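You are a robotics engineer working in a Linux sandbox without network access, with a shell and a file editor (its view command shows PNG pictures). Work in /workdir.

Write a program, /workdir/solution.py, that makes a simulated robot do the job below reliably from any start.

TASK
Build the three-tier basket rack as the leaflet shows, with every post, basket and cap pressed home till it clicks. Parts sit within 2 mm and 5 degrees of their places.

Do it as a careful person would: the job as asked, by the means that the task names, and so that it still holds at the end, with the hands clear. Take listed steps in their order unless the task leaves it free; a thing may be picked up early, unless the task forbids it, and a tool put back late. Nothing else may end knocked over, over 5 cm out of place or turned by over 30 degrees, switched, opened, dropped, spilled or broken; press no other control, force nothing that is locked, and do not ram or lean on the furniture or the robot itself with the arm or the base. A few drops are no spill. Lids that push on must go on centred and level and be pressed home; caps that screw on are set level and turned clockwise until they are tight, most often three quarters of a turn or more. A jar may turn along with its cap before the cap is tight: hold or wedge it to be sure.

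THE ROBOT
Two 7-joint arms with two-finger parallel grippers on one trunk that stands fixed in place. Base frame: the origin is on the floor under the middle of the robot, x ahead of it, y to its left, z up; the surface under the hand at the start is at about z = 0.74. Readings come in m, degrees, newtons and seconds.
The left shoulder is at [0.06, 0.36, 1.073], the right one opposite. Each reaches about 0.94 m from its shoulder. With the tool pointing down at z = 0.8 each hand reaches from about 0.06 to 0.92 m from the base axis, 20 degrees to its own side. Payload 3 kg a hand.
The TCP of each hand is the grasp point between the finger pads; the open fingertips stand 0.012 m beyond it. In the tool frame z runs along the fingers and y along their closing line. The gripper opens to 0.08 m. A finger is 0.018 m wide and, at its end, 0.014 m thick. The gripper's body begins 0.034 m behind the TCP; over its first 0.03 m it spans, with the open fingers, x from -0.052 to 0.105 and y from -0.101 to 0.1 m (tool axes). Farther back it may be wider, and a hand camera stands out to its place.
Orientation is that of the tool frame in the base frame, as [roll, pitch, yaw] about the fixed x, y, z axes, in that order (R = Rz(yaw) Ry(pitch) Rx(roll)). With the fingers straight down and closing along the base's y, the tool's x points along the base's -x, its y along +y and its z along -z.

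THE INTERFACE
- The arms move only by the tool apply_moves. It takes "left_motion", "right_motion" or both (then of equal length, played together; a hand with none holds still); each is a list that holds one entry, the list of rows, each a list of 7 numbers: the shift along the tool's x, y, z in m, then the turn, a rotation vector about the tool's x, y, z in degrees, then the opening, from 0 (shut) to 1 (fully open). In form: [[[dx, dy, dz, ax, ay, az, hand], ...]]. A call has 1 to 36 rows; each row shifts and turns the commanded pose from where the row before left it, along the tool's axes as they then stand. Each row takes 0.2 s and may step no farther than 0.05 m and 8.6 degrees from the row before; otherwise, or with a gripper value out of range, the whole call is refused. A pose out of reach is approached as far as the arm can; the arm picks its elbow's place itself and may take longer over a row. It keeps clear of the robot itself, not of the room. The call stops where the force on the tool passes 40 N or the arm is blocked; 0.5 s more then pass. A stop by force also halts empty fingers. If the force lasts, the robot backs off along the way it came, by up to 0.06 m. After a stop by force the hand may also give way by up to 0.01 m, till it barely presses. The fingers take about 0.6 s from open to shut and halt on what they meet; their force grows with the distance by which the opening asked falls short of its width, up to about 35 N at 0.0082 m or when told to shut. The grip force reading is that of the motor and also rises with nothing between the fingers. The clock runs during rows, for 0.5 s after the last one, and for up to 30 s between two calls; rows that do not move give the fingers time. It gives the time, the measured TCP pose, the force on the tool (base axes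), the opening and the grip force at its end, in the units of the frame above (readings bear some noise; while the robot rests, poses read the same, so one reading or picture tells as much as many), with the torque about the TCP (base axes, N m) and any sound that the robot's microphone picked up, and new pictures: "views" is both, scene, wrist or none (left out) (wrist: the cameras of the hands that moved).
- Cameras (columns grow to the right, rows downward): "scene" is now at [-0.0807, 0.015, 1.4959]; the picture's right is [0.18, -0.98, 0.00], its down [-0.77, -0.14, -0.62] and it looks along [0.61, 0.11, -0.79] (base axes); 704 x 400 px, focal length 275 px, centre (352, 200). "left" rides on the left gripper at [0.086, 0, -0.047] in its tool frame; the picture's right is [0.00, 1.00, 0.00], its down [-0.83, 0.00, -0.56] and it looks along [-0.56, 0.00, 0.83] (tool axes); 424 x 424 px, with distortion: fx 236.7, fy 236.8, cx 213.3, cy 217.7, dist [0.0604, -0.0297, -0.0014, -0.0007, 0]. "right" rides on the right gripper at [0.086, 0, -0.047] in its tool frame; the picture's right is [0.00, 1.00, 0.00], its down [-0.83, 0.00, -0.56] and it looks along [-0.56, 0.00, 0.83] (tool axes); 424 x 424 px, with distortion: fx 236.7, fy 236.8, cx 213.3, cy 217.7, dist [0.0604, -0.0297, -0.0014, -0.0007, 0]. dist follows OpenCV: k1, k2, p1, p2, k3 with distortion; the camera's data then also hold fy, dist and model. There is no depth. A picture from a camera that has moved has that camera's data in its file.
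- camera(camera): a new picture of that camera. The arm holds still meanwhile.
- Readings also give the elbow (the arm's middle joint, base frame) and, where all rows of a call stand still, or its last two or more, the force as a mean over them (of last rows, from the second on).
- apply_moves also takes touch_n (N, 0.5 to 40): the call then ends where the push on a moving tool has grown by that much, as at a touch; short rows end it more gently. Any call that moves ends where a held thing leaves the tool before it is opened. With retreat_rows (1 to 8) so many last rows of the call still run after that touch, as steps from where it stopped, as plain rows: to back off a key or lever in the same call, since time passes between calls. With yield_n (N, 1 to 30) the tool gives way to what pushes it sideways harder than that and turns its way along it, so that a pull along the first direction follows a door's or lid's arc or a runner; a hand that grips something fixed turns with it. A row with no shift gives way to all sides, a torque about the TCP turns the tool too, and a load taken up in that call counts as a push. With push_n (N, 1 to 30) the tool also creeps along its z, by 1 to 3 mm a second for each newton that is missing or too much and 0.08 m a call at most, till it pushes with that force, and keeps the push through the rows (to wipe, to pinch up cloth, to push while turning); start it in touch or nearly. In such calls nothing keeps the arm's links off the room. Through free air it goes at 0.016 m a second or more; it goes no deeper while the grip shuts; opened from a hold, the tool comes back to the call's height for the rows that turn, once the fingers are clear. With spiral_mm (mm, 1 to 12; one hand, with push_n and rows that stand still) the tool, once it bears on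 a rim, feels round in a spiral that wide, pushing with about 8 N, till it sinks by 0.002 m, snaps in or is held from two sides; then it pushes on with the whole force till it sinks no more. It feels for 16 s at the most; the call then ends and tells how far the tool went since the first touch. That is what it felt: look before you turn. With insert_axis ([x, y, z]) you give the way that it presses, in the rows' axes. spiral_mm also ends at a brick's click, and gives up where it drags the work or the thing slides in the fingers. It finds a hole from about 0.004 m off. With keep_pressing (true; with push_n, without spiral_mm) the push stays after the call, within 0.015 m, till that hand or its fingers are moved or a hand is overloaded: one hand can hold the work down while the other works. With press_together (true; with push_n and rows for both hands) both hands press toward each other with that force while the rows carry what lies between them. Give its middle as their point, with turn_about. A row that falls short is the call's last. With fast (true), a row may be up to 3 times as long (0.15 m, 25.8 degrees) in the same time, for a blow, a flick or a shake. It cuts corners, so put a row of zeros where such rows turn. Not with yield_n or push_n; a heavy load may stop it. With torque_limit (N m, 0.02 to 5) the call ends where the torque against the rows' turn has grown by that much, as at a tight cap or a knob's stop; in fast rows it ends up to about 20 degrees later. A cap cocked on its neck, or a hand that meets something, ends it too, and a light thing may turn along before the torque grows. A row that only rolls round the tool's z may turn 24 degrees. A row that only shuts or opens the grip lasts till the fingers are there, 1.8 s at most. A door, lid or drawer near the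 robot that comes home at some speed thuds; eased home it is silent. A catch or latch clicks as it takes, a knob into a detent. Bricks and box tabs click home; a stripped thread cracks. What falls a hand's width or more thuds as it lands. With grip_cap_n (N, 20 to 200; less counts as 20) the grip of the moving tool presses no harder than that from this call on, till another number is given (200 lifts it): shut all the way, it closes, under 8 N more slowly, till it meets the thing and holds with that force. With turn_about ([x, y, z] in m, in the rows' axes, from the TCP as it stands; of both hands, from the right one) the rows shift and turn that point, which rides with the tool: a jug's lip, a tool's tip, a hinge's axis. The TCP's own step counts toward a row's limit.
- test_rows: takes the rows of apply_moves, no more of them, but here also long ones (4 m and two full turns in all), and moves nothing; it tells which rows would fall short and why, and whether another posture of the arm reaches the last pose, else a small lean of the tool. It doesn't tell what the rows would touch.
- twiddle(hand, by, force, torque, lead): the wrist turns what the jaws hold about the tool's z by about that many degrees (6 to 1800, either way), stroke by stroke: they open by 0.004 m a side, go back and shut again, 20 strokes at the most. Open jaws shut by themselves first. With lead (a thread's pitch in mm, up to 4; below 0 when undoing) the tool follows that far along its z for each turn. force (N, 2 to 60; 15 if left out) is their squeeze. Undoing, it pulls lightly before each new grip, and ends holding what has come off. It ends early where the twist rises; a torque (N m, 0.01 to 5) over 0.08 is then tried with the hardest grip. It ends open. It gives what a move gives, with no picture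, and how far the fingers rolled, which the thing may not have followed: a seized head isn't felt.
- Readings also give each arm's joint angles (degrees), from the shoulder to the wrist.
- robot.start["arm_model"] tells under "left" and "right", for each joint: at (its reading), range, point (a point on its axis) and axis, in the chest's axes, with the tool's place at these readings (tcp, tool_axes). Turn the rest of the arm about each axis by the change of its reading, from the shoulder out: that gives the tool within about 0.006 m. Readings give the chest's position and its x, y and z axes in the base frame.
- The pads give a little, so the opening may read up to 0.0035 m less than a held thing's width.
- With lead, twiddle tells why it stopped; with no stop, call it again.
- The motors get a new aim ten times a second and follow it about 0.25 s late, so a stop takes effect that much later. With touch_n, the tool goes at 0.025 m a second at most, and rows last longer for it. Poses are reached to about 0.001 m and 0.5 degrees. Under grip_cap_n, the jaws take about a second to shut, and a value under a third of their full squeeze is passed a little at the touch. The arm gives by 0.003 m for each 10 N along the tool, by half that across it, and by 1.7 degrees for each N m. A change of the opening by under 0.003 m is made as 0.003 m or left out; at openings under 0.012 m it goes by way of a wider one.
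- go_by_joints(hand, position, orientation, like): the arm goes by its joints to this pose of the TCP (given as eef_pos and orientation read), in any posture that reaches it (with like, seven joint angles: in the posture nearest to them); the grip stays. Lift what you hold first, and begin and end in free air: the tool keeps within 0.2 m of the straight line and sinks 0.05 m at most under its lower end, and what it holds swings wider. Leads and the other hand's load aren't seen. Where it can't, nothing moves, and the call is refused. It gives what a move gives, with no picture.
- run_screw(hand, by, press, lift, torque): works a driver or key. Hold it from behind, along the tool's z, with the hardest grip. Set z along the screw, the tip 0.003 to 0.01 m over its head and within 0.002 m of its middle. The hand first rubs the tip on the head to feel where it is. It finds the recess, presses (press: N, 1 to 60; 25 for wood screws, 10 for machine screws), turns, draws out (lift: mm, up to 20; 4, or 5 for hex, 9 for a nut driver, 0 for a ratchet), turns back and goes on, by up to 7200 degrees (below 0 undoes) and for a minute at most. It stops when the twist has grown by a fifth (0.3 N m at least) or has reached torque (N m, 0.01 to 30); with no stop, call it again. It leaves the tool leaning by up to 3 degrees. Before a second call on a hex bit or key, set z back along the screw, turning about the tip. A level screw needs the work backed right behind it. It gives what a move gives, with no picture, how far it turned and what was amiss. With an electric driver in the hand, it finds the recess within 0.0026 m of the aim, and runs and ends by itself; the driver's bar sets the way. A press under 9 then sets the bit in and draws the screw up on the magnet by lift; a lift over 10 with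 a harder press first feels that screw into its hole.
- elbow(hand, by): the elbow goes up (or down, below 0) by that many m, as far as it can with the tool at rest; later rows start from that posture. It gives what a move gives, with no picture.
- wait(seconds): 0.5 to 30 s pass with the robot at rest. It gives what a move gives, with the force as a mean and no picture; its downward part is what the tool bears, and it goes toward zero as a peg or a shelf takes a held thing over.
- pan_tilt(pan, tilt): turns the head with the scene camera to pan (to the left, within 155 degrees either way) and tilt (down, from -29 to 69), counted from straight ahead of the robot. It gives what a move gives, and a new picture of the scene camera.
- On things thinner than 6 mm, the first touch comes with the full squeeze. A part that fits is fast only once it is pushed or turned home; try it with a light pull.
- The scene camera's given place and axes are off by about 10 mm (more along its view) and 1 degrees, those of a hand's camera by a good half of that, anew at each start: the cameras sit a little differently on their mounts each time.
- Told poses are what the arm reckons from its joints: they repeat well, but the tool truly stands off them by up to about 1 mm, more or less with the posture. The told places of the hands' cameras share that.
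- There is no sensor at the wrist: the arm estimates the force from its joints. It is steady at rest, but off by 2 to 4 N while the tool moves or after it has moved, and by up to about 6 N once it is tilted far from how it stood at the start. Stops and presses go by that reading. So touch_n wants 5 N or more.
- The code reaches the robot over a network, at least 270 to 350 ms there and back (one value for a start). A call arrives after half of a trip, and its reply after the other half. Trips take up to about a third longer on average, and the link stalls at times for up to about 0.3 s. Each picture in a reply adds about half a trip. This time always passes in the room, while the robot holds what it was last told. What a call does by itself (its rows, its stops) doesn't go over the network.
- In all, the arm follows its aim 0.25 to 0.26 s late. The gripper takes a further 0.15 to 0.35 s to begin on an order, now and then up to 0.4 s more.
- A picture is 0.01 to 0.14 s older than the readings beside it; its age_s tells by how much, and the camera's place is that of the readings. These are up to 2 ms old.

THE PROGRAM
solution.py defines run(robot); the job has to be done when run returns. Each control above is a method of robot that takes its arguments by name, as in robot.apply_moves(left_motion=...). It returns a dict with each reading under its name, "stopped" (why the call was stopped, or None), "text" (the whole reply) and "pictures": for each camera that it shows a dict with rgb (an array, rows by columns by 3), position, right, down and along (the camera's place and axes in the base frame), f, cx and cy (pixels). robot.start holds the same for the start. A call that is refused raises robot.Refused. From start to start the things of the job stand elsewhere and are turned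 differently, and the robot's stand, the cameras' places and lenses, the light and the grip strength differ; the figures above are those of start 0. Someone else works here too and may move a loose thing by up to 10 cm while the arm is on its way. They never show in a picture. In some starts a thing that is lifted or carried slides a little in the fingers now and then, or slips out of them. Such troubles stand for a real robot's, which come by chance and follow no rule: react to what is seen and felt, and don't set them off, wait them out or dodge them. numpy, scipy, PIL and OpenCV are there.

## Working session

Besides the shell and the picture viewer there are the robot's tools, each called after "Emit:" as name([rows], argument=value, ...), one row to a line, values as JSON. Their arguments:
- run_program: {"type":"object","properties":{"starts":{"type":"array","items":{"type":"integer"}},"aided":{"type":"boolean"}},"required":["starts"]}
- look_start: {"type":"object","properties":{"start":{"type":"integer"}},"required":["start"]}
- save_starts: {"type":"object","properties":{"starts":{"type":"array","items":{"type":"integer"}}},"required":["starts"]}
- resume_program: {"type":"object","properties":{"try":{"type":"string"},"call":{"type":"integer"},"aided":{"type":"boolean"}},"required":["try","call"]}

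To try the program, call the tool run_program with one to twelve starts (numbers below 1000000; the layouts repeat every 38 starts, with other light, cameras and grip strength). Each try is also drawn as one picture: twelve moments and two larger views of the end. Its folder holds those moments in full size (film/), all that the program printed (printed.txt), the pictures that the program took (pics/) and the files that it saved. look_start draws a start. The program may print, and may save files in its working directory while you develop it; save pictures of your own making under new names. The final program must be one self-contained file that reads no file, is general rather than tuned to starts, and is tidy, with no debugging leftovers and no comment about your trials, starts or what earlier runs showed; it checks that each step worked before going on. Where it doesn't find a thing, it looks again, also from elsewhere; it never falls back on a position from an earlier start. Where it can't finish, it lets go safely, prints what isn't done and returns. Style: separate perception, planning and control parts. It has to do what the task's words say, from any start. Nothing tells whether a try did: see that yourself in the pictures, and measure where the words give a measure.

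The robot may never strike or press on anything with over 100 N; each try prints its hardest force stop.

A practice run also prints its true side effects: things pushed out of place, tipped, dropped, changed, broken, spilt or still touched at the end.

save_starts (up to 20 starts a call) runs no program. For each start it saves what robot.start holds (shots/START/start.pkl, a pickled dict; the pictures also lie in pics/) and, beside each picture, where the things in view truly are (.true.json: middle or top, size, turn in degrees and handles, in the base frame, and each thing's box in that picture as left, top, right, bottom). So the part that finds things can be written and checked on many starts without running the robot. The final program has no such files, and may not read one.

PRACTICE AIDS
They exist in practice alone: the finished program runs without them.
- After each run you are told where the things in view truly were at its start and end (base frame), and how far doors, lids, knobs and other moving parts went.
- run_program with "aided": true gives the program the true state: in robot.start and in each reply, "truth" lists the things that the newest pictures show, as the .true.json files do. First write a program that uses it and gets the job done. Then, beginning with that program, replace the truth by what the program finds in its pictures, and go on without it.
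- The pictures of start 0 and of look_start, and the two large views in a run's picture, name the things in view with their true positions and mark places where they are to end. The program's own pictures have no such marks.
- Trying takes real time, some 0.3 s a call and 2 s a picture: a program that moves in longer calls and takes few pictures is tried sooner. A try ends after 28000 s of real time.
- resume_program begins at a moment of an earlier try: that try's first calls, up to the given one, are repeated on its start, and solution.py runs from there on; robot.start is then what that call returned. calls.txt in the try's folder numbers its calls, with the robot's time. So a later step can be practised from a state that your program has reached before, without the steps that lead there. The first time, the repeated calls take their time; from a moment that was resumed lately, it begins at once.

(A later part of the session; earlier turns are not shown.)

```bash
cd /workdir/dev; cat src/22_plans.py
```

```text
@dataclass
class Grasp:
    """A way to take a part, and what can be done with the part when it is held so."""
    tool: np.ndarray
    opening: float
    width: float
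    purpose: str                                        # 'fit', 'hand over' or 'set down'
    cost: float
    least_room: float = 0.003
    overshoot: float = 0.0                              # how much deeper the fingers feel for the ground
    arm: str = None
    shift: np.ndarray = None                            # where a basket that is in the way is to go


def turned_tools(part, leans, rolls=(0,), turn=0):
    """Tool orientations, at the origin, whose fingers close across the axis of a post or cap."""
    axis = part.pose[:3, 2]
    if abs(axis[2]) > 0.95:
        yaws, rolls = np.arange(-180, 180, 15), (0,)
    else:
        yaws = np.degrees(np.arctan2(axis[1], axis[0])) + turn + np.array([0, 180])
    return [(tool_pose((0, 0, 0), yaw, lean, roll), wrap(yaw), lean)
            for yaw in yaws for lean in leans for roll in rolls]


def pads_on(world, tool, point, opening):
    """The tool with the middle of its pads on the point, or as near as the ground allows."""
    tool = shifted(tool, point) @ frame((0, 0, -0.003))
    return shifted(tool, max(0.0, 0.002 - height_over_ground(world, tool, hand_boxes(opening)[:2])) * UP)


def righting_lean(axis_in_tool):
    """The tool's lean that stands a held part's axis upright, or upside down if that is nearer."""
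    return wrap(np.degrees(np.arctan2(-axis_in_tool[0], axis_in_tool[2])), 180)


def post_grasps(world, part):
    """A lying post may also be taken askew, which turns it, or by the very fingertips."""
    if tilt_of(part.pose) < 15:
        top = transform(part.pose, (POST_LENGTH - POST_GRIP) * UP)
        return [Grasp(shifted(tool, top), 0.036, WIDTHS['post'], 'fit', abs(yaw) / 90)
                for tool, yaw, _ in turned_tools(part, [0])]
    grasps = []
    for skew, roll in itertools.product((0, 20, -20, 40, -40), (0, 8, -8)):
        opening = 0.012 + (2 * POST_RADIUS + 0.018 * np.sin(np.radians(abs(skew)))) / np.cos(np.radians(skew))
        for (turned, _, lean), along in itertools.product(turned_tools(part, (0, 15, 30, 42, -18), [roll], skew),
                                                          np.arange(0.019, 0.07, 0.01) if skew else np.arange(0.004, 0.085, 0.008)):
            point = transform(part.pose, along * UP)
            deepest = pads_on(world, turned, point, opening)
            top_is_free = turned[:3, 0] @ part.pose[:3, 2] < -0.9 and 0.015 < along < 0.05 and lean <= 0 and not roll
            for tool in (shifted(deepest, lift * UP) for lift in (0, 0.004, 0.007)):
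                depth = point[2] - transform(tool, FINGERTIP * UP)[2]
                passable = top_is_free and depth > 0.001
                if depth > -0.003:
                    grasps.append(Grasp(tool, opening, WIDTHS['post'], 'hand over' if passable else 'set down',
                                        4 * (not passable) + 900 * max(0.0, 0.004 - depth) + abs(skew) / 12
                                        + abs(roll) / 4 + abs(lean) / 15 + 30 * abs(along - 0.03), least_room=0.001))
    return grasps


def cap_grasps(world, part):
    tilt, axis, grasps = tilt_of(part.pose), part.pose[:3, 2], []
    if tilt < 15:
        for tool, yaw, lean in turned_tools(part, (0, 15, 30, 42, -10, -18)):
            tool = shifted(tool, transform(part.pose, CAP_GRIP * UP))
            grasps.append(Grasp(tool, 0.036, WIDTHS['cap'], 'fit' if lean == 0 else 'set down',
                                abs(yaw) / 180 + (lean != 0) * 3 + abs(lean) / 15))
        return grasps
    for tool, _, lean in turned_tools(part, (-24, -18, -9, 0, 10, 20, 30, 38, 44), (0, 8, -8)):
        seen_from_tool = tool[:3, :3].T @ axis
        needed = righting_lean(seen_from_tool)
        left_over = abs(needed - np.clip(needed, *SETTING_LEANS))
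        wrong_way_up = (seen_from_tool[2] > 0) != (tilt > 110)
        cost = (9 if wrong_way_up or left_over > CAP_SLACK else left_over / 10) + abs(lean) / 60 + 4 * (tilt > 110) \
            + abs(tool_angles(tool)[2]) / 4
        grasps.append(Grasp(pads_on(world, tool, transform(part.pose, 0.017 * UP), 0.036),
                            0.036, WIDTHS['cap'], 'set down', cost))
    if tilt < 110:
        grasps += [Grasp(pads_on(world, tool, part.middle, 0.04), 0.04, 0.0225, 'set down', 14)
                   for tool, _, _ in turned_tools(part, (0, 20, -15), turn=90)]
    else:
        for tool, yaw, _ in turned_tools(part, (0, 180 - tilt) if tilt < 165 else (0,)):
            if tool[:3, 2] @ axis > 0.96:
                tool = shifted(tool, part.pose[:3, 3]) @ frame((0, 0, -STEM_GRIP))
                grasps.append(Grasp(tool, 0.030, WIDTHS['stem'], 'hand over', abs(yaw) / 180))
    return grasps


def divider_grasps(world, part):
    """By the tab; if it lies, by its long edges near one end, with the fingertips on the ground."""
    if tilt_of(part.pose) < 50:
        pose = part.pose if tilt_of(part.pose) > 5 else level_frame(part.pose[:3, 3], yaw_of(part.pose))
        tools = [pose @ tool_pose(DIVIDER_GRIP * UP, yaw) for yaw in (0, 180)]
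        return [Grasp(tool, 0.022, WIDTHS['divider'], 'fit', abs(wrap(tool_angles(tool)[0] + 60 * np.sign(tool[1, 3]))) / 180)
                for tool in tools]
    face_up = part.pose @ frame(DIVIDER_SHOULDER / 2 * UP, (-np.sign(part.pose[2, 1]) * np.pi / 2, 0, 0))
    grasps = []
    for yaw, along, leeway in itertools.product((0, 180), (0.04, 0.032), (0.014, 0.006)):
        tool, opening = face_up @ tool_pose(FINGERTIP * UP, yaw) @ frame((-along, 0, 0)), DIVIDER_SHOULDER + leeway
        lift = max(0.0, 0.001 - height_over_ground(world, tool, hand_boxes(opening)[:2]))
        if lift < 0.006:
            grasps.append(Grasp(shifted(tool, lift * UP), opening, DIVIDER_SHOULDER, 'hand over',
                                600 * max(0.0, lift - 0.002) + (along < 0.04) + 2 * (leeway < 0.01), 0.002, lift + 0.0035))
    return grasps


def basket_grasps(world, part):
    """Near the middle of a long side: deep over its sloping wall or, in a cramped place, by its rim."""
    grasps = []
    for wall, yaw, along in itertools.product((1, -1), (0, 180), (0, 0.012, -0.012, 0.022, -0.022)):
        for lean in (0, 10, -10, 20, -20):
            by_rim = tool_pose((along, wall * RIM_MIDDLE, RIM_GRIP + abs(lean) * 5e-5), yaw, lean)
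            by_wall = frame((along, wall * WALL_MIDDLE[0], WALL_MIDDLE[1]), (-wall * np.radians(WALL_SLOPE), 0, 0)) \
                @ tool_pose((0, 0, 0), yaw, lean)
            cost = abs(lean) / 12 + abs(along) * 30
            grasps += [Grasp(part.pose @ by_wall, 0.036, WIDTHS['rim'], 'fit', cost),
                       Grasp(part.pose @ by_rim, 0.032, WIDTHS['rim'], 'fit', cost + 3)]
    return grasps


def rate_grasps(world, part, arms, without=(), wanted=lambda grasp: True):
    """The possible grasps of a part by these arms, the best first; far worse ones are left out."""
    choices = {'post': post_grasps, 'cap': cap_grasps, 'divider': divider_grasps}.get(part.kind, basket_grasps)
    points, own, rated = world.obstacles([part, *without]), part.points(), []
    points = points[np.abs(points - part.middle).max(1) < 0.45]
    near = points[np.abs(points - part.middle).max(1) < 0.16]
    for grasp in sorted(filter(wanted, choices(world, part)), key=lambda grasp: grasp.cost):
        if len(rated) > 100:
            break
        boxes = hand_boxes(grasp.opening)
        if box_distance(boxes, grasp.tool, near, 0.005) > grasp.least_room and box_distance(boxes[4:], grasp.tool, own) > 0.005:
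            failures = sum(is_near(grasp.tool, tool, 0.012, 15) for tool in world.failed)
            costs = [(pose_cost(world, arm, grasp.tool, grasp.opening, points, grasp.least_room), arm) for arm in arms]
            rated += [replace(grasp, cost=grasp.cost + cost + 4 * failures, arm=arm) for cost, arm in costs if np.isfinite(cost)]
    return sorted(rated, key=lambda grasp: grasp.cost)


def basket_placing(arm, held, target):
    """The tool pose that puts a held basket on the target, either way round, and its cost."""
    tools = [target @ level_frame((0, 0, 0), turn) @ inverse(held) for turn in (0, 180)]
    reach, tool = max(((min(reach_margin(arm, tool), reach_margin(arm, shifted(tool, 0.05 * UP))), tool)
                       for tool in tools), key=first)
    return tool, 2 * (1 - ramp(reach, 0, 0.06)) if reach > 0 else np.inf


def peeking_pose(home, load):
    """Above a basket's home and to the side, so that the camera also sees the floor below."""
    return shifted(home, PEEK_HEIGHT * UP + PEEK_SHIFT * unit(home[:3, :3] @ (load.pose[:3, 3] * [0, 1, 0])) * [1, 1, 0])


def peeking_cost(world, arm, home, load):
    """How badly a basket hangs beside the rack: over the table's edge, out of reach or against something."""
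    tool = peeking_pose(home, load)
    return (3 * (1 - ramp(transform(tool, load.middle)[0] - world.front_edge, 0.04, 0.11))
            + 100 * max(0.0, -reach_margin(arm, tool)) + 8 * (clearance(arm, tool, 0.02, world.scenery, load) < 0.005))


def plan_basket_grasp(world, part, without=()):
    """The best grasp from which the basket can also be put on the rack, or None."""
    def total_cost(grasp):
        load = Part(part.kind, inverse(grasp.tool) @ part.pose)
        home, cost = basket_placing(grasp.arm, load.pose, world.next_tier())
        return grasp.cost + cost + (peeking_cost(world, grasp.arm, home, load) if world.tiers else 0)

    cost, grasp = min(((total_cost(grasp), grasp) for grasp in rate_grasps(world, part, SIDES, without)),
                      key=first, default=(np.inf, None))
    return grasp if np.isfinite(cost) else None


def socket_reach(pose):
    """Each arm's reach margin over each socket of the finished rack, if it stands at this pose."""
    return np.array([[reach_margin(arm, tool_pose(socket + 0.28 * UP)) for arm in SIDES] for socket in transform(pose, SOCKETS)])


def well_placed(world, rack, margin=0.0):
    """Whether the rack can be finished at this pose."""
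    base = at_height(rack, world.table + FOOT_HEIGHT)
    return min(socket_reach(base).max(1).min(), base[0, 3] - 0.335, 0.12 - abs(base[1, 3] - world.middle[1])) > margin


def plan_rack_place(world):
    """A place between the boards, well back from the table's edge, where the arms reach the rack and have room."""
    middle = world.middle
    tall = np.vstack([part.points() for part in world.parts('post') + world.parts('divider')] + [world.scenery])
    baskets = np.vstack([part.points() for part in world.parts('pink') + world.parts('yellow')] + [world.scenery])
    caps = np.array([part.middle for part in world.parts('cap')]).reshape(-1, 3)
    hemmed_in = np.array([not rate_grasps(world, cap, SIDES) for cap in world.parts('cap')])
    choices = []
    for x, y in itertools.product(np.arange(max(0.35, world.front_edge + 0.105), 0.78, 0.015),
                                  middle[1] + np.arange(-0.04, 0.041, 0.01)):
        pose = level_frame((x, y, world.table + FOOT_HEIGHT), 90)
        reach = socket_reach(pose)
        to_caps, to_baskets = footprint_distance(pose, caps), footprint_distance(pose, baskets).min(initial=1.0)
        cost = (40 * np.maximum(0.03 - reach.max(1), 0).sum() + 600 * max(0.0, 0.015 - reach.max(1).min())
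                + 0.3 * (reach < 0).sum()
                + 100 * max(0.0, world.board_depth(transform(pose, BASKET_CORNERS)).max() + 0.015)
                + 40 * max(0.0, 0.09 - footprint_distance(pose, tall).min(initial=1.0))
                + 100 * max(0.0, 0.03 - to_baskets) + 100 * (to_baskets < 0.012)
                + 0.7 * (to_caps < CAP_ROOM).sum() + 200 * np.maximum(0.06 - to_caps, 0) @ hemmed_in
                + 5 * abs(y - middle[1]) + abs(x - 0.5) + 20 * max(0.0, 0.42 - x)
                + 40 * max(0.0, world.front_edge + 0.24 - x))
        choices.append((cost, pose))
    log('site cost', min(choice[0] for choice in choices))  #DBG
    return min(choices, key=first)[1]


def shift_cost(world, basket, shift):
    awkward = world.in_rack(basket) * (40 * abs(shift[1]) + 4 * (not well_placed(world, shifted(basket.pose, shift))))
    return SHIFT_COST + 20 * np.linalg.norm(shift) + awkward


def free_shifts(world, basket):
    """Level shifts, the best first, that take a basket or the rack past everything to a clear place."""
    others = world.with_shift(basket, FAR_AWAY).obstacles()
    others = others[footprint_distance(basket.pose, others) < 0.35]
    tall = others[others[:, 2] > world.table + SHIFT_HEIGHT - 0.005]
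    leeway = min(0.008, footprint_distance(basket.pose, tall).min(initial=1.0) - 0.001)

    def is_free(shift):
        pose = shifted(basket.pose, shift)
        floor = transform(pose, block((*-FLOOR_HALF, 0), (*FLOOR_HALF, 0), 0.04))
        depth = world.board_depth(floor)
        return (footprint_distance(pose, others).min(initial=1.0) > 0.012 and floor[:, 0].min() > world.front_edge + 0.02
                and ((depth > -0.02) | (map_values(world.bare, floor) > 0.5)).all()
                and not (world.in_rack(basket) and depth.max() > -0.008)
                and all(footprint_distance(shifted(basket.pose, u * shift), tall).min(initial=1.0) > leeway
                        for u in (0.2, 0.4, 0.6, 0.8)))

    return sorted(filter(is_free, plane_grid((-0.2, -0.2), (0.2, 0.2), 0.02).reshape(-1, 3)),
                  key=lambda shift: shift_cost(world, basket, shift))


def plan_shift(world, basket, shifts):
    """The grasp for the first of these shifts of a basket or the rack that an arm can do, or None."""
    grasps = rate_grasps(world, basket, SIDES) if shifts else []
    around = world.with_shift(basket, FAR_AWAY).obstacles()
    for shift in shifts[:30]:
        after = world.with_shift(basket, shift)
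        points = after.obstacles([basket])
        for grasp in grasps[:20]:
            if np.isfinite(pose_cost(after, grasp.arm, shifted(grasp.tool, shift), grasp.opening, points)) \
                    and all(clearance(grasp.arm, shifted(grasp.tool, u * shift + SHIFT_HEIGHT * UP), grasp.opening, around) > 0.003
                            for u in (0.25, 0.5, 0.75)):
                return replace(grasp, shift=shift)
    return None


def plan_room(world, part):
    """A basket or the rack, and a shift of it that is worth it to get at a part; or None."""
    cost_to_beat = min((grasp.cost for grasp in rate_grasps(world, part, SIDES)), default=np.inf)
    near = [basket for basket in world.baskets() if basket.kind != part.kind and not lies_in(basket, part)
            and footprint_distance(basket.pose, part.points()).min() < 0.12 and cost_to_beat > SHIFT_COST + 2]
    shifts, bulks = ({basket: make(world, basket) for basket in near} for make in (free_shifts, World.bulk))

    def helpful(basket, wanted):
        return list(itertools.islice((shift for shift in shifts[basket] if clearance(
            wanted.arm, wanted.tool, wanted.opening, bulks[basket] + shift) > 0.012), 6))
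< truncated lines 258-358 >
...idden = 1 - ramp(screens.query(sight_line)[0].min(), 0.005, 0.025)
            floor_behind = sight_line[0, 0] - 0.02 < world.front_edge
            failures = sum(is_near(tool, other, 0.03, 30) for other in world.failed)
            choices.append((cost + 4 * hidden + 2 * floor_behind + 2 * failures + 8 * above + abs(yaw) / 300
                            + 10 * abs(ahead - 0.02), arm, yaw, tool))
    pairs = [(one[0] + other[0], one[1], [one[3], other[3]]) for one, other in itertools.combinations(choices, 2)
             if one[1] == other[1] and 55 < abs(wrap(one[2] - other[2])) < 125]
    return min(pairs, key=first)[1:] if pairs else None


def hiding_places(world):
    """Spots that pictures from high above show badly: in the baskets, and under their rims."""
    nooks = [(0, 0, 0), (0, 0.07, 0), (0, -0.07, 0), (0.112, 0, 0), (-0.112, 0, 0)]
    points = [point for basket in world.baskets()[::-1] for point in transform(basket.pose, nooks)]
    return [np.r_[point[:2], world.ground(point)] for point in points]


def free_ground(world, kind):
    """A map of the distance to the nearest spot that is not flat and bare, or is too near the edge or the rack."""
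    grid = plane_grid(MAP_LOW, MAP_HIGH, MAP_STEP, world.table)
    depth, x = world.board_depth(grid), grid[..., 0]
    off_rack = CAP_ROOM - 0.012 if kind == 'cap' and world.tiers < 3 else 0.025
    free = ((depth > 0.002) | (depth < -0.002) & world.bare) & (world.front_edge + 0.015 < x) & (x < world.back_edge)
    for place in (world.rack, world.rack if well_placed(world, world.rack) else world.site):
        free &= footprint_distance(place, grid) > off_rack
    cells = np.round((world.obstacles()[:, :2] - MAP_LOW) / MAP_STEP).astype(int)
    free[tuple(np.clip(cells, 0, np.array(free.shape) - 1).T)] = False
    return ndimage.distance_transform_edt(free) * MAP_STEP


def clear_spots(world, free, arm, next_arms):
    """Spots on which the arm could put its load for one of the next arms, each with a cost, the best first."""
    spots = plane_grid(MAP_LOW, MAP_HIGH, 0.015, world.table).reshape(-1, 3)
    spots = spots[map_values(free, spots) > 0.025]

    def margin(name, spot):
        aside = spot[1] - world.middle[1]
        return min(reach_margin(name, tool_pose(spot + 0.05 * UP)), WORK_WIDTH - 0.02 - abs(aside),
                   MOST_ACROSS - 0.01 + SIDES[name] * aside)

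    reach = np.array([min(margin(arm, spot), max(margin(other, spot) for other in next_arms)) for spot in spots])
    room = cKDTree(world.obstacles()[:, :2]).query(spots[:, :2])[0]
    costs = (3 * (1 - ramp(room, 0.03, 0.09)) + 3 * (1 - ramp(reach, 0, 0.1))
             + 2 * (1 - ramp(spots[:, 0] - world.front_edge, 0.045, 0.1))
             + 3 * (1 - ramp(footprint_distance(world.rack, spots), 0.05, 0.2))
             + 3 * np.linalg.norm((spots - world.rack[:3, 3])[:, :2], axis=1))
    return sorted(zip(costs[reach > 0], spots[reach > 0]), key=first)


def setting_leans(load):
    """The tool's leans, the best first, at which a held post or cap comes to stand or, at last, to lie."""
    axis = load.pose[:3, 2]
    if abs(axis[1]) > 0.5:
        return [0.0]
    righting = righting_lean(axis)
    most = np.clip(righting, *SETTING_LEANS if load.kind == 'cap' else (-15, 15))
    leans = [lean for lean in most - np.sign(most) * np.array([0, 2, 4, 8, 16])
             if abs(righting - lean) < (CAP_SLACK + 4 if load.kind == 'cap' else 3)]
    return leans + [np.clip(wrap(righting + 90, 180), -20, 42)]


def settled(world, part):
    """A cap that was let go nearly upright or nearly upside down, once it has come to rest."""
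    if part.kind != 'cap' or abs(part.pose[2, 2]) < 0.9:
        return part
    middle = np.r_[part.middle[:2], world.ground(part.middle)] + MIDDLES['cap']
    return Part('cap', centred('cap', middle, np.sign(part.pose[2, 2]) * UP))


def plan_setting_down(world, arm, load):
    """A tool pose that puts the load, upright if it can, on a clear spot from where it can be fitted."""
    points, free = world.obstacles(), free_ground(world, load.kind)
    next_arms = fitting_arms(world, load.kind) or list(SIDES)
    spots = clear_spots(world, free, arm, next_arms) or clear_spots(world, free, arm, [arm])
    for lean in setting_leans(load):
        choices = []
        for tried, (spot_cost, spot) in enumerate(spots[:300]):
            if tried >= 25 and choices:
                break
            for yaw in np.arange(-180, 180, 30):
                tool = tool_pose((0, 0, 0), yaw, lean)
                body = transform(tool, np.vstack(load.bodies()))
                tool = shifted(tool, np.r_[spot[:2] - transform(tool, load.middle)[:2], world.ground(spot) - body[:, 2].min()])
                room = map_values(free, transform(tool, load.points())).min()
                cost = pose_cost(world, arm, tool, 0.036, points, least_room=0.008) if room > 0.008 else np.inf
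                if np.isfinite(cost):
                    may_roll = (3 * abs((tool @ load.pose)[1, 2]) + 3 * (1 - ramp(room, 0.008, 0.03))) * (load.kind == 'post')
                    choices.append((cost + spot_cost + may_roll + abs(wrap(yaw + 45 * SIDES[arm])) / 180, tool))
        choices.sort(key=first)
        for _, tool in choices[:20]:
            if rate_grasps(world, settled(world, Part(load.kind, tool @ load.pose)), next_arms,
                           wanted=lambda grasp: grasp.cost < 2.5):
                return tool
        if choices:
            return choices[0][1]
    return None


def plan_lift(world, arm, tool, load):
    """Waypoints that lift a load that was just gripped, drawing it out first if it lies under a rim."""
    if load.kind in COLOURS or abs((tool @ load.pose)[2, 2]) > 0.7:
        return [shifted(tool, (SHIFT_HEIGHT if load.kind in COLOURS else 0.025) * UP)]
    points = world.obstacles()
    overhead = points[points[:, 2] > transform(tool, load.points())[:, 2].max() + 0.005]
    shifts = [np.zeros(3)] + [reach * np.array([np.cos(a), np.sin(a), 0])
                              for reach in (0.02, 0.04) for a in np.arange(8) * np.pi / 4]
    shift = max(shifts, key=lambda shift: min(0.003, clearance(arm, shifted(tool, shift + 0.025 * UP), 0.016, overhead, load))
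                - 0.01 * np.linalg.norm(shift))
    return [shifted(tool, shift + height * UP) for height in (0.004, 0.025)]


def plan_hand_over(world, giver, taker, load):
    """Tool poses of both hands, low over the rack, with the top of the giver's load pointing at the taker.

    A divider that is held by its edges is first stood on end, and taken by that end from above.
    """
    side, points, (x, y) = SIDES[giver], world.obstacles(), world.rack[:2, 3]
    if load.kind == 'divider' and abs(load.pose[1, 2]) > 0.7:
        offer = tool_pose((np.clip(x, 0.48, 0.6), y, 0), 90 * side, 90)
        divider = offer @ load.pose
        take = tool_pose(transform(divider, (0.05 * np.sign(divider[2, 0]), 0, 0.012)), 90 - 90 * np.sign(divider[0, 2]))
    else:
        take = tool_pose((max(0.48, x), y - 0.02 * side, 0), -90 * side, 90)
        offers = [take @ STANDARD_HOLDS[load.kind] @ level_frame((0, 0, 0), turn) @ inverse(load.pose)
                  for turn in np.arange(0, 360, 180 if load.kind == 'divider' else 2)]
        offer = max(offers, key=lambda tool: tool[2, 0] - tool[2, 2])
    for z in world.table + np.arange(0.22, 0.42, 0.01):
        if all(clearance(arm, shifted(tool, z * UP) @ frame((0, 0, -back)), 0.04, points, held) > 0.028
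               for arm, tool, held in ((giver, offer, load), (taker, take, None)) for back in (0, 0.12)):
            break
    return shifted(offer, z * UP), shifted(take, z * UP)


def fitting_arms(world, kind):
    """The arms that reach an open place for this kind of part; both, if its turn has not come."""
    if kind != world.next_kind() or kind in COLOURS:
        return list(SIDES)
    return [arm for arm in SIDES if np.isfinite(best_place(world, arm, kind, STANDARD_HOLDS[kind])[0])]


def plan_grasp(world, part):
    """The grasp that brings a part nearest to being fitted, or None."""
    if part.kind in COLOURS:
        return plan_basket_grasp(world, part)
    grasps = rate_grasps(world, part, SIDES)
    if part.kind == world.next_kind():
        costs = {arm: best_place(world, arm, part.kind, STANDARD_HOLDS[part.kind])[0] for arm in SIDES}
        grasps = [replace(grasp, cost=grasp.cost + min(10, costs[grasp.arm] if grasp.purpose == 'fit' else 10))
                  for grasp in grasps]
    return min(grasps, key=lambda grasp: grasp.cost, default=None)


def follow_grasp(world, part, planned):
    """The grasp nearest to the planned one for the part's renewed pose; None if that is far off."""
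    grasps = rate_grasps(world, part, [planned.arm], wanted=lambda grasp: is_near(grasp.tool, planned.tool, 0.025, 12))
    return min(grasps, key=lambda grasp: np.dot(difference(grasp.tool, planned.tool), (1, 0.002))
               + 0.002 * grasp.cost * (part.kind == 'post'), default=None)


def choose_part(world, kind):
    """The loose part to take next: an easy one, but first those that are in the way of later steps."""
    for part in world.loose:
        failures = sum(np.linalg.norm(tool[:3, 3] - part.middle) < 0.04 for tool in world.failed)
        if world.in_a_basket(part) or (in_the_way(world, part) and failures < 3 and plan_grasp(world, part)):
            return part
    parts = world.parts(kind)
    if kind in COLOURS:
        return next(iter(parts), None)
    ahead = [plan_basket_grasp(world, basket, parts) for basket in world.parts('pink')]

    def cost(part):
        grasp = plan_grasp(world, part)
        aloofness = sum(8 * min(0.3, np.linalg.norm(part.middle - later.tool[:3, 3])) for later in ahead if later)
        aloofness += 50 * min(0.15, footprint_distance(world.rack, part.middle)) * (world.tiers == 1)
        return (grasp.cost if grasp else 50) + aloofness

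    return min(parts, key=cost, default=None)


def in_the_way(world, part):
    """Whether a cap, or a post that has strayed from its holder, will be hard to get at once the rack has grown."""
    to_rack = footprint_distance(world.rack, part.middle)
    if part.kind == 'cap':
        return world.tiers < 3 and to_rack < CAP_ROOM
    return part.kind == 'post' == world.next_kind() and to_rack < 0.16 \
        and np.linalg.norm(world.holders - part.pose[:3, 3], axis=1).min() > 0.012


def ready_to_fit(world, load):
    """Whether it is a held part's turn, and it hangs upright under the hand."""
    return load.kind == world.next_kind() and tilt_of(load.pose) > (135 if load.kind in COLOURS else 160)


def between_the_pads(load):
    """A gripped part's pose in the tool frame, once the flat pads have lined it up."""
    if load.kind in COLOURS:
        return load.pose
    if load.kind == 'divider':
        across = load.pose[:3, np.abs(load.pose[1, :3]).argmax()]
        pose = frame(rotvec=np.cross(across, (0, np.sign(across[1]), 0))) @ load.pose
        return shifted(pose, -transform(pose, DIVIDER_SHOULDER / 2 * UP) * [0, 1, 0])
    axis = load.pose[:3, 2]
    lined_up = unit(axis * [1, abs(axis[1]) > 0.8, 1])
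    return centred(load.kind, (load.middle + (load.middle @ axis) * (lined_up - axis)) * [1, 0, 1], lined_up)


def refit(world, load, place, tool):
    """The tool pose nearest to the given one at which the load is home."""
    seat = world.seat(load.kind, place)
    turn = yaw_of(inverse(seat) @ tool @ load.pose)
    if load.kind == 'divider':
        turn -= wrap(turn, 180)
    return seat @ level_frame((0, 0, 0), turn) @ inverse(load.pose)


def likeliest_offset(misses):
    """Where to feel for a socket next, from where it was seen, after these offsets have missed it."""
    grid = plane_grid((-0.006, -0.006), (0.006, 0.006), 0.0002)
    belief = (1 + (np.linalg.norm(grid, axis=2) / 0.0018) ** 2) ** -3
    for miss in misses:
        belief *= 0.05 + ramp(np.linalg.norm(grid[..., :2] - miss, axis=2), 0.0005, 0.001)
    return grid.reshape(-1, 3)[blur(belief, 2.5).argmax()]


def off_slot(world, slot, pose):
    """How far to the side of its slots the worse end of a divider is."""
    ends = transform(inverse(world.seat('divider', slot)) @ pose, [(0.055, 0, 0.025), (-0.055, 0, 0.025)])
    return np.abs(ends[:, 1]).max()


def plan_pressing(world, arms):
    """The first arm that can press on the top basket's floor, and its tool pose at the touch."""
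    point = transform(world.rack, (FLOOR_HALF_THICKNESS + FINGERTIP) * UP)
    tool = tool_pose(point, wrap(yaw_of(world.rack) + 90, 180))
    return next((arm for arm in arms if reach_margin(arm, shifted(tool, 0.05 * UP)) > 0.02),
                max(arms, key=lambda arm: reach_margin(arm, tool))), tool


def rack_overviews(world, tool):
    """Poses higher up and to the sides, from which to look for a rack that has gone out of sight."""
    height = min(tool[2, 3] + 0.1, world.table + 0.42)
    return [shifted(at_height(tool, height), shift) for shift in ((0, 0, 0), (-0.08, 0.1, 0), (-0.08, -0.1, 0))]


def parking_pose(world, arm):
    y = world.middle[1] + 0.46 * SIDES[arm] if world.boards else 0.4 * SIDES[arm]
    return tool_pose((0.42, y, world.table + 0.38))


def easy_joints(arm, pose):
    """Rough joint angles, with the elbow straight up, for a pose like the parking pose."""
    x, y = pose[:2, 3] - SHOULDERS[arm][:2]
    inward = -SIDES[arm] * np.degrees(np.arctan2(y, x))
    return [inward, -35.0, 0.0, 144.0, 0.0, 70.0, inward]


def opening_view(world, arm, attempt):
    """A tool pose that overlooks one side of the table; each attempt takes another."""
    x, y = ((0.52, 0.2), (0.36, 0.28), (0.6, 0.42))[attempt % 3]
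    return tool_pose((x, y * SIDES[arm], world.table + 0.38))


def work_area(world, views):
    """The point between the two dividers' places, or None if nothing was found to go by."""
    if world.boards:
        return world.middle[:2]
    found = [rough_basket(views, colour, world.table) for colour in COLOURS[1:]]
    found = [pose[:2, 3] for pose in found if pose is not None]
    if not found:
        return None
    x, y = np.mean(found, 0)
    return np.array([x - 0.21, y if len(found) == 2 else y - 0.3 * np.sign(y)])


def survey_views(world, arm, area, attempt):
    """Tool poses high over one side of the work area, a little different at each attempt."""
    offset = (0.03, 0.0, -0.03)[attempt % 3]
    return [tool_pose((max(0.3, area[0] + x + offset), area[1] + (y + offset) * SIDES[arm], world.table + 0.38), 0, lean)
            for x, y, lean in ((-0.04, 0.47, 10), (0.15, 0.4, 0), (-0.06, 0.28, 10), (-0.04, 0.08, 10), (0.15, 0.12, 0))]


def calibration_views(arm, basket):
    """Tool poses that look at a basket from different sides."""
    return [within_reach(arm, tool_pose(basket[:3, 3], yaw * SIDES[arm], lean) @ frame((0, 0, -0.17)))
            for yaw, lean in ((40, 15), (0, 0), (-45, 25), (-90, 0), (-120, 25), (-165, 10))]
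```

```bash
cd /workdir/dev; sed -n 256,360p src/22_plans.py
```

```text
        return list(itertools.islice((shift for shift in shifts[basket] if clearance(
            wanted.arm, wanted.tool, wanted.opening, bulks[basket] + shift) > 0.012), 6))

    choices = []
    for blockers in [*itertools.combinations(near, 1), *itertools.combinations(near, 2)]:
        cleared = functools.reduce(lambda before, basket: before.with_shift(basket, FAR_AWAY), blockers, world)
        for wanted in rate_grasps(cleared, part, SIDES)[::8]:
            moves = [(basket, helpful(basket, wanted)) for basket in blockers]
            if all(options and np.linalg.norm(options[0]) > 0.01 for _, options in moves):
                choices.append((wanted.cost + sum(shift_cost(world, basket, options[0]) for basket, options in moves), moves))
    for cost, moves in sorted(choices, key=first):
        plans = [cost < cost_to_beat and plan_shift(world, *move) for move in moves]
        if all(plans):
            return moves[0][0], plans[0].shift
    return None


def plan_drag(world, divider):
    """An arm, its tool pose on a lying divider, and a shift to where that is easier to grasp; or None."""
    plate, points = divider.points(), world.obstacles([divider])
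    points = points[np.abs(points - divider.middle).max(1) < 0.45]
    kerbs = points[np.abs(points[:, 2] - plate[:, 2].min() - 0.012) < 0.01]

    def room(shift):
        local = transform(inverse(shifted(divider.pose, shift)), kerbs) - MIDDLES['divider']
        return np.minimum((np.abs(local[:, ::2]) - (0.058, 0.025)).max(1), 0.01)

    def is_free(shift):
        way = np.outer((0.25, 0.5, 0.75, 1), shift)
        over_ground = plate[:, 2] - world.ground(plate + way[:, None])
        return all((room(step) > room(np.zeros(3)) - 0.001).all() for step in way) \
            and -0.003 < over_ground.min() and over_ground.max() < 0.03 and (plate + shift)[:, 0].min() > world.front_edge + 0.005

    def cost_after(shift):
        grasps = rate_grasps(world, Part('divider', shifted(divider.pose, shift)), SIDES, [divider])
        failures = sum(np.linalg.norm(tool[:3, 3] - divider.middle - shift) < 0.05 for tool in world.failed)
        return grasps[0].cost + 2 * failures + 10 * np.linalg.norm(shift) if grasps else np.inf

    cost_to_beat = cost_after(np.zeros(3)) - 2.5
    shifts = filter(is_free, plane_grid((-0.09, -0.09), (0.09, 0.09), 0.015).reshape(-1, 3)) if cost_to_beat > 0 else []
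    tools = [tool_pose(divider.middle + FINGERTIP * UP, yaw) for yaw in np.arange(-180, 180, 30)]
    for cost, shift in sorted(((cost_after(shift), shift) for shift in shifts), key=first)[:20]:
        strain, arm, tool = min(((sum(pose_cost(world, arm, shifted(tool, u * shift), 0.0, points, 0.001) for u in (0, 0.5, 1))
                                  + abs(tool_angles(tool)[0]) / 180, arm, tool) for arm in SIDES for tool in tools), key=first)
        if cost < cost_to_beat and np.isfinite(strain):
            return arm, tool, shift
    return None


def plan_rack_return(world):
    """A shift that brings a badly placed rack to where it can be finished, or None."""
    if not world.tiers or well_placed(world, world.rack):
        return None
    top = world.baskets()[-1]
    grasp = plan_shift(world, top, [shift for shift in free_shifts(world, top) if well_placed(world, shifted(world.rack, shift), 0.015)])
    return grasp and (top, grasp.shift)


def plan_fitting(world, arm, kind, held, place):
    """The tool pose at which a held part is home, with the camera over the basket: (cost, pose)."""
    seat = world.seat(kind, place)
    inward = -20 * np.sign(seat[1, 3] - world.rack[1, 3])
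    choices = []
    for turn in (0, 180) if kind == 'divider' else np.arange(0, 360, 10):
        tool = seat @ level_frame((0, 0, 0), turn) @ inverse(held)
        reach = min(reach_margin(arm, tool), reach_margin(arm, shifted(tool, 0.04 * UP)))
        cost = abs(wrap(tool_angles(tool)[0] - inward)) / 90 + 1 - ramp(reach, 0, 0.03)
        choices.append((cost if reach > 0 else np.inf, tool))
    return min(choices, key=first)


def best_place(world, arm, kind, held):
    """The open socket or slot that this arm should fill next, and its cost: own side first."""
    choices = [(np.inf, None)]
    for place in world.open_places(kind):
        x, y = world.seat(kind, place)[:2, 3] - world.rack[:2, 3]
        cost = plan_fitting(world, arm, kind, held, place)[0]
        own_side = y * SIDES[arm] > 0
        choices.append((0.1 * cost - x if own_side else cost + 5 + x, place))
    return min(choices, key=first)


def facing_view(divider):
    """An arm, and its tool pose for a look at the face of a standing divider."""
    arm = max(SIDES, key=lambda arm: SIDES[arm] * divider.middle[1])
    return arm, tool_pose(divider.pose[:3, 3] + 0.125 * UP, wrap(yaw_of(divider.pose) + 90, 180))


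def plan_inspection(world, spot):
    """An arm and two tool poses from which it sees a spot unhidden, or None."""
    target = spot + MIDDLES['cap']
    points = world.obstacles()
    points = points[np.abs(points - target).max(1) < 0.45]
    screens = cKDTree(points[points[:, 2] > spot[2] + 0.027])
    least_height = 0.11 if 'post' in world.missing() else 0.09
    stands = [(0.02, least_height), (0.02, 0.13), (-0.04, 0.13), (0.07, 0.13), (0.12, 0.13), (0.05, 0.2), (0.05, 0.27)]
    choices = []
    for arm, yaw, (ahead, above) in itertools.product(SIDES, np.arange(-180, 180, 20), stands):
        tool = tool_pose(target, yaw) @ frame((ahead, 0, -above))
        cost = pose_cost(world, arm, tool, 0.06, points, least_room=0.01)
        if np.isfinite(cost):
            sight_line = target + np.outer(np.linspace(-0.12, 1, 30), transform(tool, CAMERA_PLACE) - target)
            hidden = 1 - ramp(screens.query(sight_line)[0].min(), 0.005, 0.025)
            floor_behind = sight_line[0, 0] - 0.02 < world.front_edge
            failures = sum(is_near(tool, other, 0.03, 30) for other in world.failed)
```

```bash
cd /workdir/dev; sed -n 1,375p src/40_job.py
```

```text
# ======================================================================================
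# Control: the job
# ======================================================================================

TOUCH = 6                       # newtons
RIM_DOUBT = 0.0018              # a tip this near to the height of a socket's rim rests on it
MOST_STEPS, MOST_TROUBLES = 160, 12             # the latter without a part being fitted
MOST_TROUBLES = 5  #DBG


class Builder:
    """Does the leaflet's steps in turn, and picks up from where things are after a trouble."""

    def __init__(self, robot):
        self.world = World()
        self.arms = {name: Arm(robot, name) for name in SIDES}
        self.first_views = [View(robot.start['pictures'][name], arm) for name, arm in self.arms.items()
                            if name in robot.start['pictures']]
        self.calibrated = set()
        self.surveys = 0
        self.surveyed = False

    def build(self):
        troubles = collections.Counter()
        for _ in range(MOST_STEPS):
            left_to_do = len(self.world.left_to_do())
            if not left_to_do or troubles[left_to_do] >= MOST_TROUBLES:
                break
            try:
                self.next_step()
            except Trouble as trouble:
                print(f'Trying again: {trouble}.')
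                log('TROUBLE', trouble)  #DBG
                troubles[left_to_do] += 1
                if isinstance(trouble, Missing) or troubles[left_to_do] % 2 == 0:
                    self.surveyed = False
                self.get_clear()

    def next_step(self):
        dump('state', [], world=plain(self.world), surveyed=self.surveyed, arms={n: (a.mount, plain(a.load), a.held_gap, a.aim, a.opening) for n, a in self.arms.items()})  #DBG
        arm = next((arm for arm in self.arms.values() if arm.load), None)
        if arm and self.surveyed and ready_to_fit(self.world, arm.load):
            self.fit(arm)
        elif arm and self.surveyed and arm.load.kind == 'divider' == self.world.next_kind():
            self.hand_over(arm)
        elif arm:
            self.put_aside(arm)
        elif not self.surveyed:
            self.take_stock()
        elif self.world.unpressed:
            self.press_basket()
        else:
            self.fetch(self.world.next_kind())

    # ---- Getting about ------------------------------------------------------------------

    def travel(self, arm, goal, pivot=(0, 0, 0)):
        for other in self.arms.values():
            if other is not arm:
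                self.park(other)
        self.go(arm, goal, pivot)

    def go(self, arm, goal, pivot=(0, 0, 0)):
        arm.move(*plan_route(self.world, arm.name, arm.aim, goal, arm.opening, arm.load, pivot), pivot=pivot)

    def park(self, arm):
        place = parking_pose(self.world, arm.name)
        if difference(arm.aim, place)[0] > 0.02:
            self.go(arm, place)
        arm.untwist()

    def get_clear(self):
        """Raises the hands off whatever they were at."""
        for arm in self.arms.values():
            with contextlib.suppress(Trouble):
                height = min(0.08, self.world.table + 0.36 - arm.aim[2, 3])
                if height > 0.01:
                    arm.move(within_reach(arm.name, shifted(arm.aim, height * UP)), step=0.02)
                if arm.twist() > 100:
                    self.park(arm)

    def view_from(self, arm, pose, opening=0.06):
        if not arm.load:
            arm.opening = opening
        self.travel(arm, nearest_free_pose(self.world, arm.name, pose, arm.opening, arm.load))
        return arm.look()

    # ---- Looking ------------------------------------------------------------------------

    def take_stock(self):
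        """Finds the parts that are still to be fitted, looking closer as long as one is missing."""
        world = self.world
        self.survey()
        self.identify_spots()
        for place in hiding_places(world):
            views = self.inspect(place) if world.missing() else None
            if views:
                world.spots = find_spots(views, world)
                dump('nook', views, world=plain(world))  #DBG
                self.identify_spots()
        log('stock', {k: len(world.parts(k)) for k in POINTS})  #DBG
        self.surveyed = True

    def identify_spots(self):
        """Looks closely at each spot while parts are missing, and at puzzling ones again from other sides."""
        world = self.world
        for spot in 2 * world.spots:
            views = self.inspect(spot) if world.missing() and not world.known_at(spot + 0.01 * UP) else None
            part = views and sight_spot(world, views, spot)
            if views: dump('spot', views, world=plain(world), spot=spot, result=plain(part)); log('   spot', spot.round(3), part and (part.kind, fmt(part.pose)))  #DBG
            if part:
                world.loose.append(part)
                world.spots = [other for other in world.spots if other is not spot]
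            elif views:
                world.failed += [view.tool for view in views]
        world.spots = []

    def find_again(self, point):
        """Sees how a part has come to rest that was left at this point."""
        self.world.spots = [np.r_[point[:2], self.world.ground(point)]]
        self.identify_spots()

    def inspect(self, spot):
        """Two views of a spot from close by, or None if the hands cannot get near."""
        plan = plan_inspection(self.world, spot)
        views = plan and [self.view_from(self.arms[plan[0]], pose) for pose in plan[1]]
        if views:
            refine_baskets(self.world, views, spot)
        return views

    def survey(self):
        """Looks over the whole table from above; at first, also calibrates the cameras."""
        world, views, self.first_views = self.world, self.first_views, []
        self.surveys += 1
        if not world.boards:
            views += [self.view_from(arm, opening_view(world, arm.name, self.surveys), FULL_GAP)
                      for arm in self.arms.values()]
        area = work_area(world, views)
        if area is None:
            raise Missing('the baskets were not found')
        for arm in self.arms.values():
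            views += [self.view_from(arm, pose, FULL_GAP) for pose in survey_views(world, arm.name, area, self.surveys)]
            if arm.name not in self.calibrated:
                self.calibrate(arm, rough_basket(views, 'blue', world.table))
        for view in views:
            view.update()
        read_table(views, world)
        log('survey', {k: len(world.parts(k)) for k in POINTS}, 'table', round(world.table, 4), 'edge', world.front_edge)  #DBG
        dump('survey', views, world=plain(world))  #DBG
        if not world.boards:
            raise Missing('the boards with the parts were not found')

    def calibrate(self, arm, guess):
        """Finds how the hand camera really sits, from views of the blue basket's floor."""
        if guess is None:
            raise Missing('the blue basket was not found')
        sightings = []
        for pose in calibration_views(arm.name, guess):
            arm.opening = FULL_GAP
            arm.move(pose) if sightings else self.travel(arm, pose)
            sighting = search_basket(arm.look(), 'blue', guess)
            if sighting:
                sightings.append(sighting)
                guess = level_frame((*sighting.pose[:2, 3], guess[2, 3]), yaw_of(sighting.pose))
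        if len(sightings) < 4:
            raise Missing('the blue basket was not seen well enough')
        mount, pose, miss = solve_mount(sightings, self.world.table + FOOT_HEIGHT, 0.003 if self.calibrated else 0.01)
        log('calibrated', arm.name, len(sightings), round(miss, 2), mount.round(4), fmt(pose))  #DBG
        if miss > 1.5:
            raise Missing('the blue basket moved while it was looked at')
        share = 0.5 if self.calibrated else 1.0
        self.world.table += share * (pose[2, 3] - FOOT_HEIGHT - self.world.table)
        arm.mount = mount
        self.calibrated.add(arm.name)

    def locate(self, part, view):
        """Renews a loose part's pose from a view close to it."""
        pose = sight_loose(part, view)
        dump('locate', [view], part=plain(part), result=pose)  #DBG
        log('   locate', part.kind, fmt(part.pose), '->', pose is not None and fmt(pose))  #DBG
        if pose is None:
            self.world.doubted.append(part)
            raise Missing(f'the {name_of(part.kind)} is not where it was')
        part.pose, part.inspected = pose, True
        if self.world.in_rack(part):
            self.world.put(part)

    def locate_rack(self, view, as_seen=False):
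        """Renews the rack's pose. False if it has moved, or the hand had to go and look for it."""
        world, arm = self.world, view.arm
        before, pose = world.rack, sight_rack(world, view)
        dump('rack', [view], before=before, tiers=self.world.tiers, result=pose)  #DBG
        seen_at_once = pose is not None
        for overview in rack_overviews(world, arm.aim):
            if pose is None:
                log('   rack not seen')  #DBG
                view = self.view_from(arm, overview)
                pose = sight_rack(world, view.past(arm.load))
        if pose is None:
            raise Trouble('the rack was not seen')
        world.rack = pose if as_seen else at_known_height(view, pose, world.floor_height())
        log('   rack', fmt(pose))  #DBG
        distance, angle = difference(before, world.rack)
        return seen_at_once and distance < 0.015 and angle < 8

    def locate_load(self, arm, view):
        pose = sight_load(view, arm.load)
        dump('load', [view], part=plain(arm.load), result=pose)  #DBG
        if pose is None:
            log('   load not seen')  #DBG
        else:
            arm.load.pose = pose

    # ---- Picking up and putting down ----------------------------------------------------

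    def fetch(self, kind):
        """Gets the next part into a hand, or first one that is in the way."""
        world = self.world
        if kind == 'blue':
            world.site = world.rack = plan_rack_place(world)
            log('site', fmt(world.rack))  #DBG
        self.shift_basket(plan_rack_return(world))
        part = choose_part(world, kind)
        if part is None:
            world.doubted.clear()
            raise Missing(f'no {name_of(kind)} was found')
        if part.kind == 'divider' and tilt_of(part.pose) > 50 and self.drag(part, plan_drag(world, part)):
            return
        for _ in range(2):
            if not self.shift_basket(plan_room(world, part)):
                break
        arm, purpose = self.pick_up(part, plan_grasp)
        if purpose == 'hand over':
            arm = self.hand_over(arm)
        if purpose == 'set down' or (purpose, part.kind) == ('hand over', 'cap'):
            self.put_aside(arm)

    def shift_basket(self, plan):
        """Moves a loose basket or the whole rack over the table, if that is the plan. True if so."""
        if plan:
            basket, shift = plan
            log('shift', basket.kind, shift)  #DBG
            arm, _ = self.pick_up(basket, lambda world, part: plan_shift(world, part, [shift]))
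            arm.move(shifted(arm.aim, shift), step=0.02)
            arm.push_down(SHIFT_HEIGHT + 0.012, TOUCH, step=0.002)
            self.world.put(arm.release())
            arm.move(arm.aim @ frame((0, 0, -0.06)), step=0.02)
        return bool(plan)

    def drag(self, divider, plan):
        """Slides a lying divider along under the shut fingers, if that is the plan. True if so."""
        if plan:
            name, tool, shift = plan
            log('drag', fmt(divider.pose), name, shift)  #DBG
            arm = self.arms[name]
            self.world.failed.append(tool)
            self.locate(divider, self.view_from(arm, shifted(tool, HOVER * UP), 0.0))
            arm.move(shifted(tool, 0.012 * UP))
            arm.push_down(0.022, TOUCH, step=0.002)
            arm.wipe(shift, 8)
            log('   wiped', fmt(arm.pose), arm.force)  #DBG
            arm.rise(0.05)
            self.world.take(divider)
            self.find_again(divider.middle + shift)
        return bool(plan)

    def pick_up(self, part, planner):
        """Takes a part by the planner's grasp. Returns the arm, and what its hold is good for."""
        world = self.world
        log('pick', part.kind, fmt(part.pose))  #DBG
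        if part.kind == 'divider' and not part.inspected:
            name, pose = facing_view(part)
            self.locate(part, self.view_from(self.arms[name], pose))
        for attempt in range(4):
            planned = planner(world, part)
            if planned is None:
                world.doubted.append(part)
                raise Missing(f'the {name_of(part.kind)} cannot be grasped')
            arm = self.arms[planned.arm]
            log('   grasp', planned.arm, planned.purpose, round(planned.cost, 2), tool_angles(planned.tool).round(), round(reach_margin(planned.arm, planned.tool), 3))  #DBG
            self.locate(part, self.view_from(arm, planned.tool @ frame((0, 0, -HOVER)), planned.opening))
            grasp = follow_grasp(world, part, planned)
            if grasp and self.reach_for(arm, part, grasp, seen_twice=attempt > 0):
                break
        else:
            raise Missing(f'the {name_of(part.kind)} does not stay in place')
        if not arm.grip(part, grasp.width):
            world.failed.append(grasp.tool)
            arm.set_opening(grasp.opening)
            raise Missing(f'the fingers missed the {name_of(part.kind)}')
        world.take(part)
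        arm.load.pose = between_the_pads(arm.load)
        arm.move(*plan_lift(world, arm.name, arm.aim, arm.load), step=0.01)
        return arm, grasp.purpose

    def reach_for(self, arm, part, grasp, seen_twice):
        """Puts the open fingers round a part. False, with the hand drawn back, if that failed."""
        before = part.pose
        arm.move(grasp.tool @ frame((0, 0, -0.036)))
        if arm.feel(grasp.tool @ frame(grasp.overshoot * UP), 8, step=0.004):
            log('   touched at', fmt(inverse(grasp.tool) @ arm.pose))  #DBG
        arrived = difference(arm.pose, grasp.tool)[0] < 0.004 + grasp.overshoot
        if not arrived:
            self.world.failed.append(grasp.tool)
        elif part.kind in COLOURS:
            try:
                self.locate(part, arm.look())
                arrived = is_near(before, part.pose, 0.006, 4)
            except Missing:
                arrived = seen_twice
        if not arrived:
            arm.move(grasp.tool @ frame((0, 0, -HOVER)))
        return arrived

    def hand_over(self, giver):
        """Turns a part round by passing it to the other hand."""
        taker = next(arm for arm in self.arms.values() if arm is not giver)
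        kind = giver.load.kind
        log('hand over')  #DBG
        offer, take = plan_hand_over(self.world, giver.name, taker.name, giver.load)
        self.travel(giver, offer)
        self.locate_load(giver, giver.look())
        offer, take = plan_hand_over(self.world, giver.name, taker.name, giver.load)
        giver.move(offer)
        taker.opening = opening = WIDTHS[kind] + 0.023
        self.go(taker, within_reach(taker.name, take @ frame((0, 0, -0.12))))
        taker.move(take @ frame((0, 0, -0.035)))
        taker.look()  #DBG
        taker.feel(take, 8, step=0.004)
        held = taker.grip(Part(kind, giver.pose @ giver.load.pose), WIDTHS[kind])
        if held:
            taker.load.pose, taker.taken_at = between_the_pads(taker.load), None
            giver.release()
        else:
            taker.set_opening(opening)
        for arm in (giver, taker) if held else (taker,):
            arm.move(within_reach(arm.name, arm.aim @ frame((0, 0, -0.12)), arm.aim))
        if not held:
            raise Trouble(f'the other hand missed the {name_of(kind)}')
        return taker

    def put_aside(self, arm):
        """Stands a held post or cap on a clear spot. Other parts go back where they were, if this hand took them."""
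        tool = None
        if arm.load.kind in SPIGOTS or arm.taken_at is None:
            self.locate_load(arm, arm.look())
            tool = plan_setting_down(self.world, arm.name, arm.load)
        if tool is None and arm.taken_at is None:
            raise Trouble(f'there is no room to put the {name_of(arm.load.kind)} down')
        if tool is None:
            tool = arm.taken_at
            self.world.failed.append(tool)
        log('put aside', arm.name, fmt(tool @ arm.load.pose), tool_angles(tool).round())  #DBG
        part = self.set_down(arm, tool)
        may_topple = tilt_of(part.pose) > 4 if part.kind == 'cap' else part.kind == 'divider' and tool is not arm.taken_at
        if may_topple:
            self.find_again(part.middle)
        else:
            self.world.put(part)

    def set_down(self, arm, tool):
        """Lowers the load till it stands, allowing for a slide in the fingers, and lets go."""
        self.travel(arm, shifted(tool, 0.022 * UP))
        arm.push_down(0.028, TOUCH, step=0.002)
        log('   down at', fmt(inverse(tool) @ arm.pose))  #DBG
        if arm.pose[2, 3] > tool[2, 3] + 0.016 and tool is not arm.taken_at:
            raise Missing(f'something lies where the {name_of(arm.load.kind)} was to stand')
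        part = arm.release()
        part.pose = shifted(part.pose, (tool[2, 3] - arm.pose[2, 3]) * UP)
        arm.move(arm.aim @ frame((0, 0, -0.04)), step=0.02)
        return part

    # ---- Fitting ------------------------------------------------------------------------

    def fit(self, arm):
```

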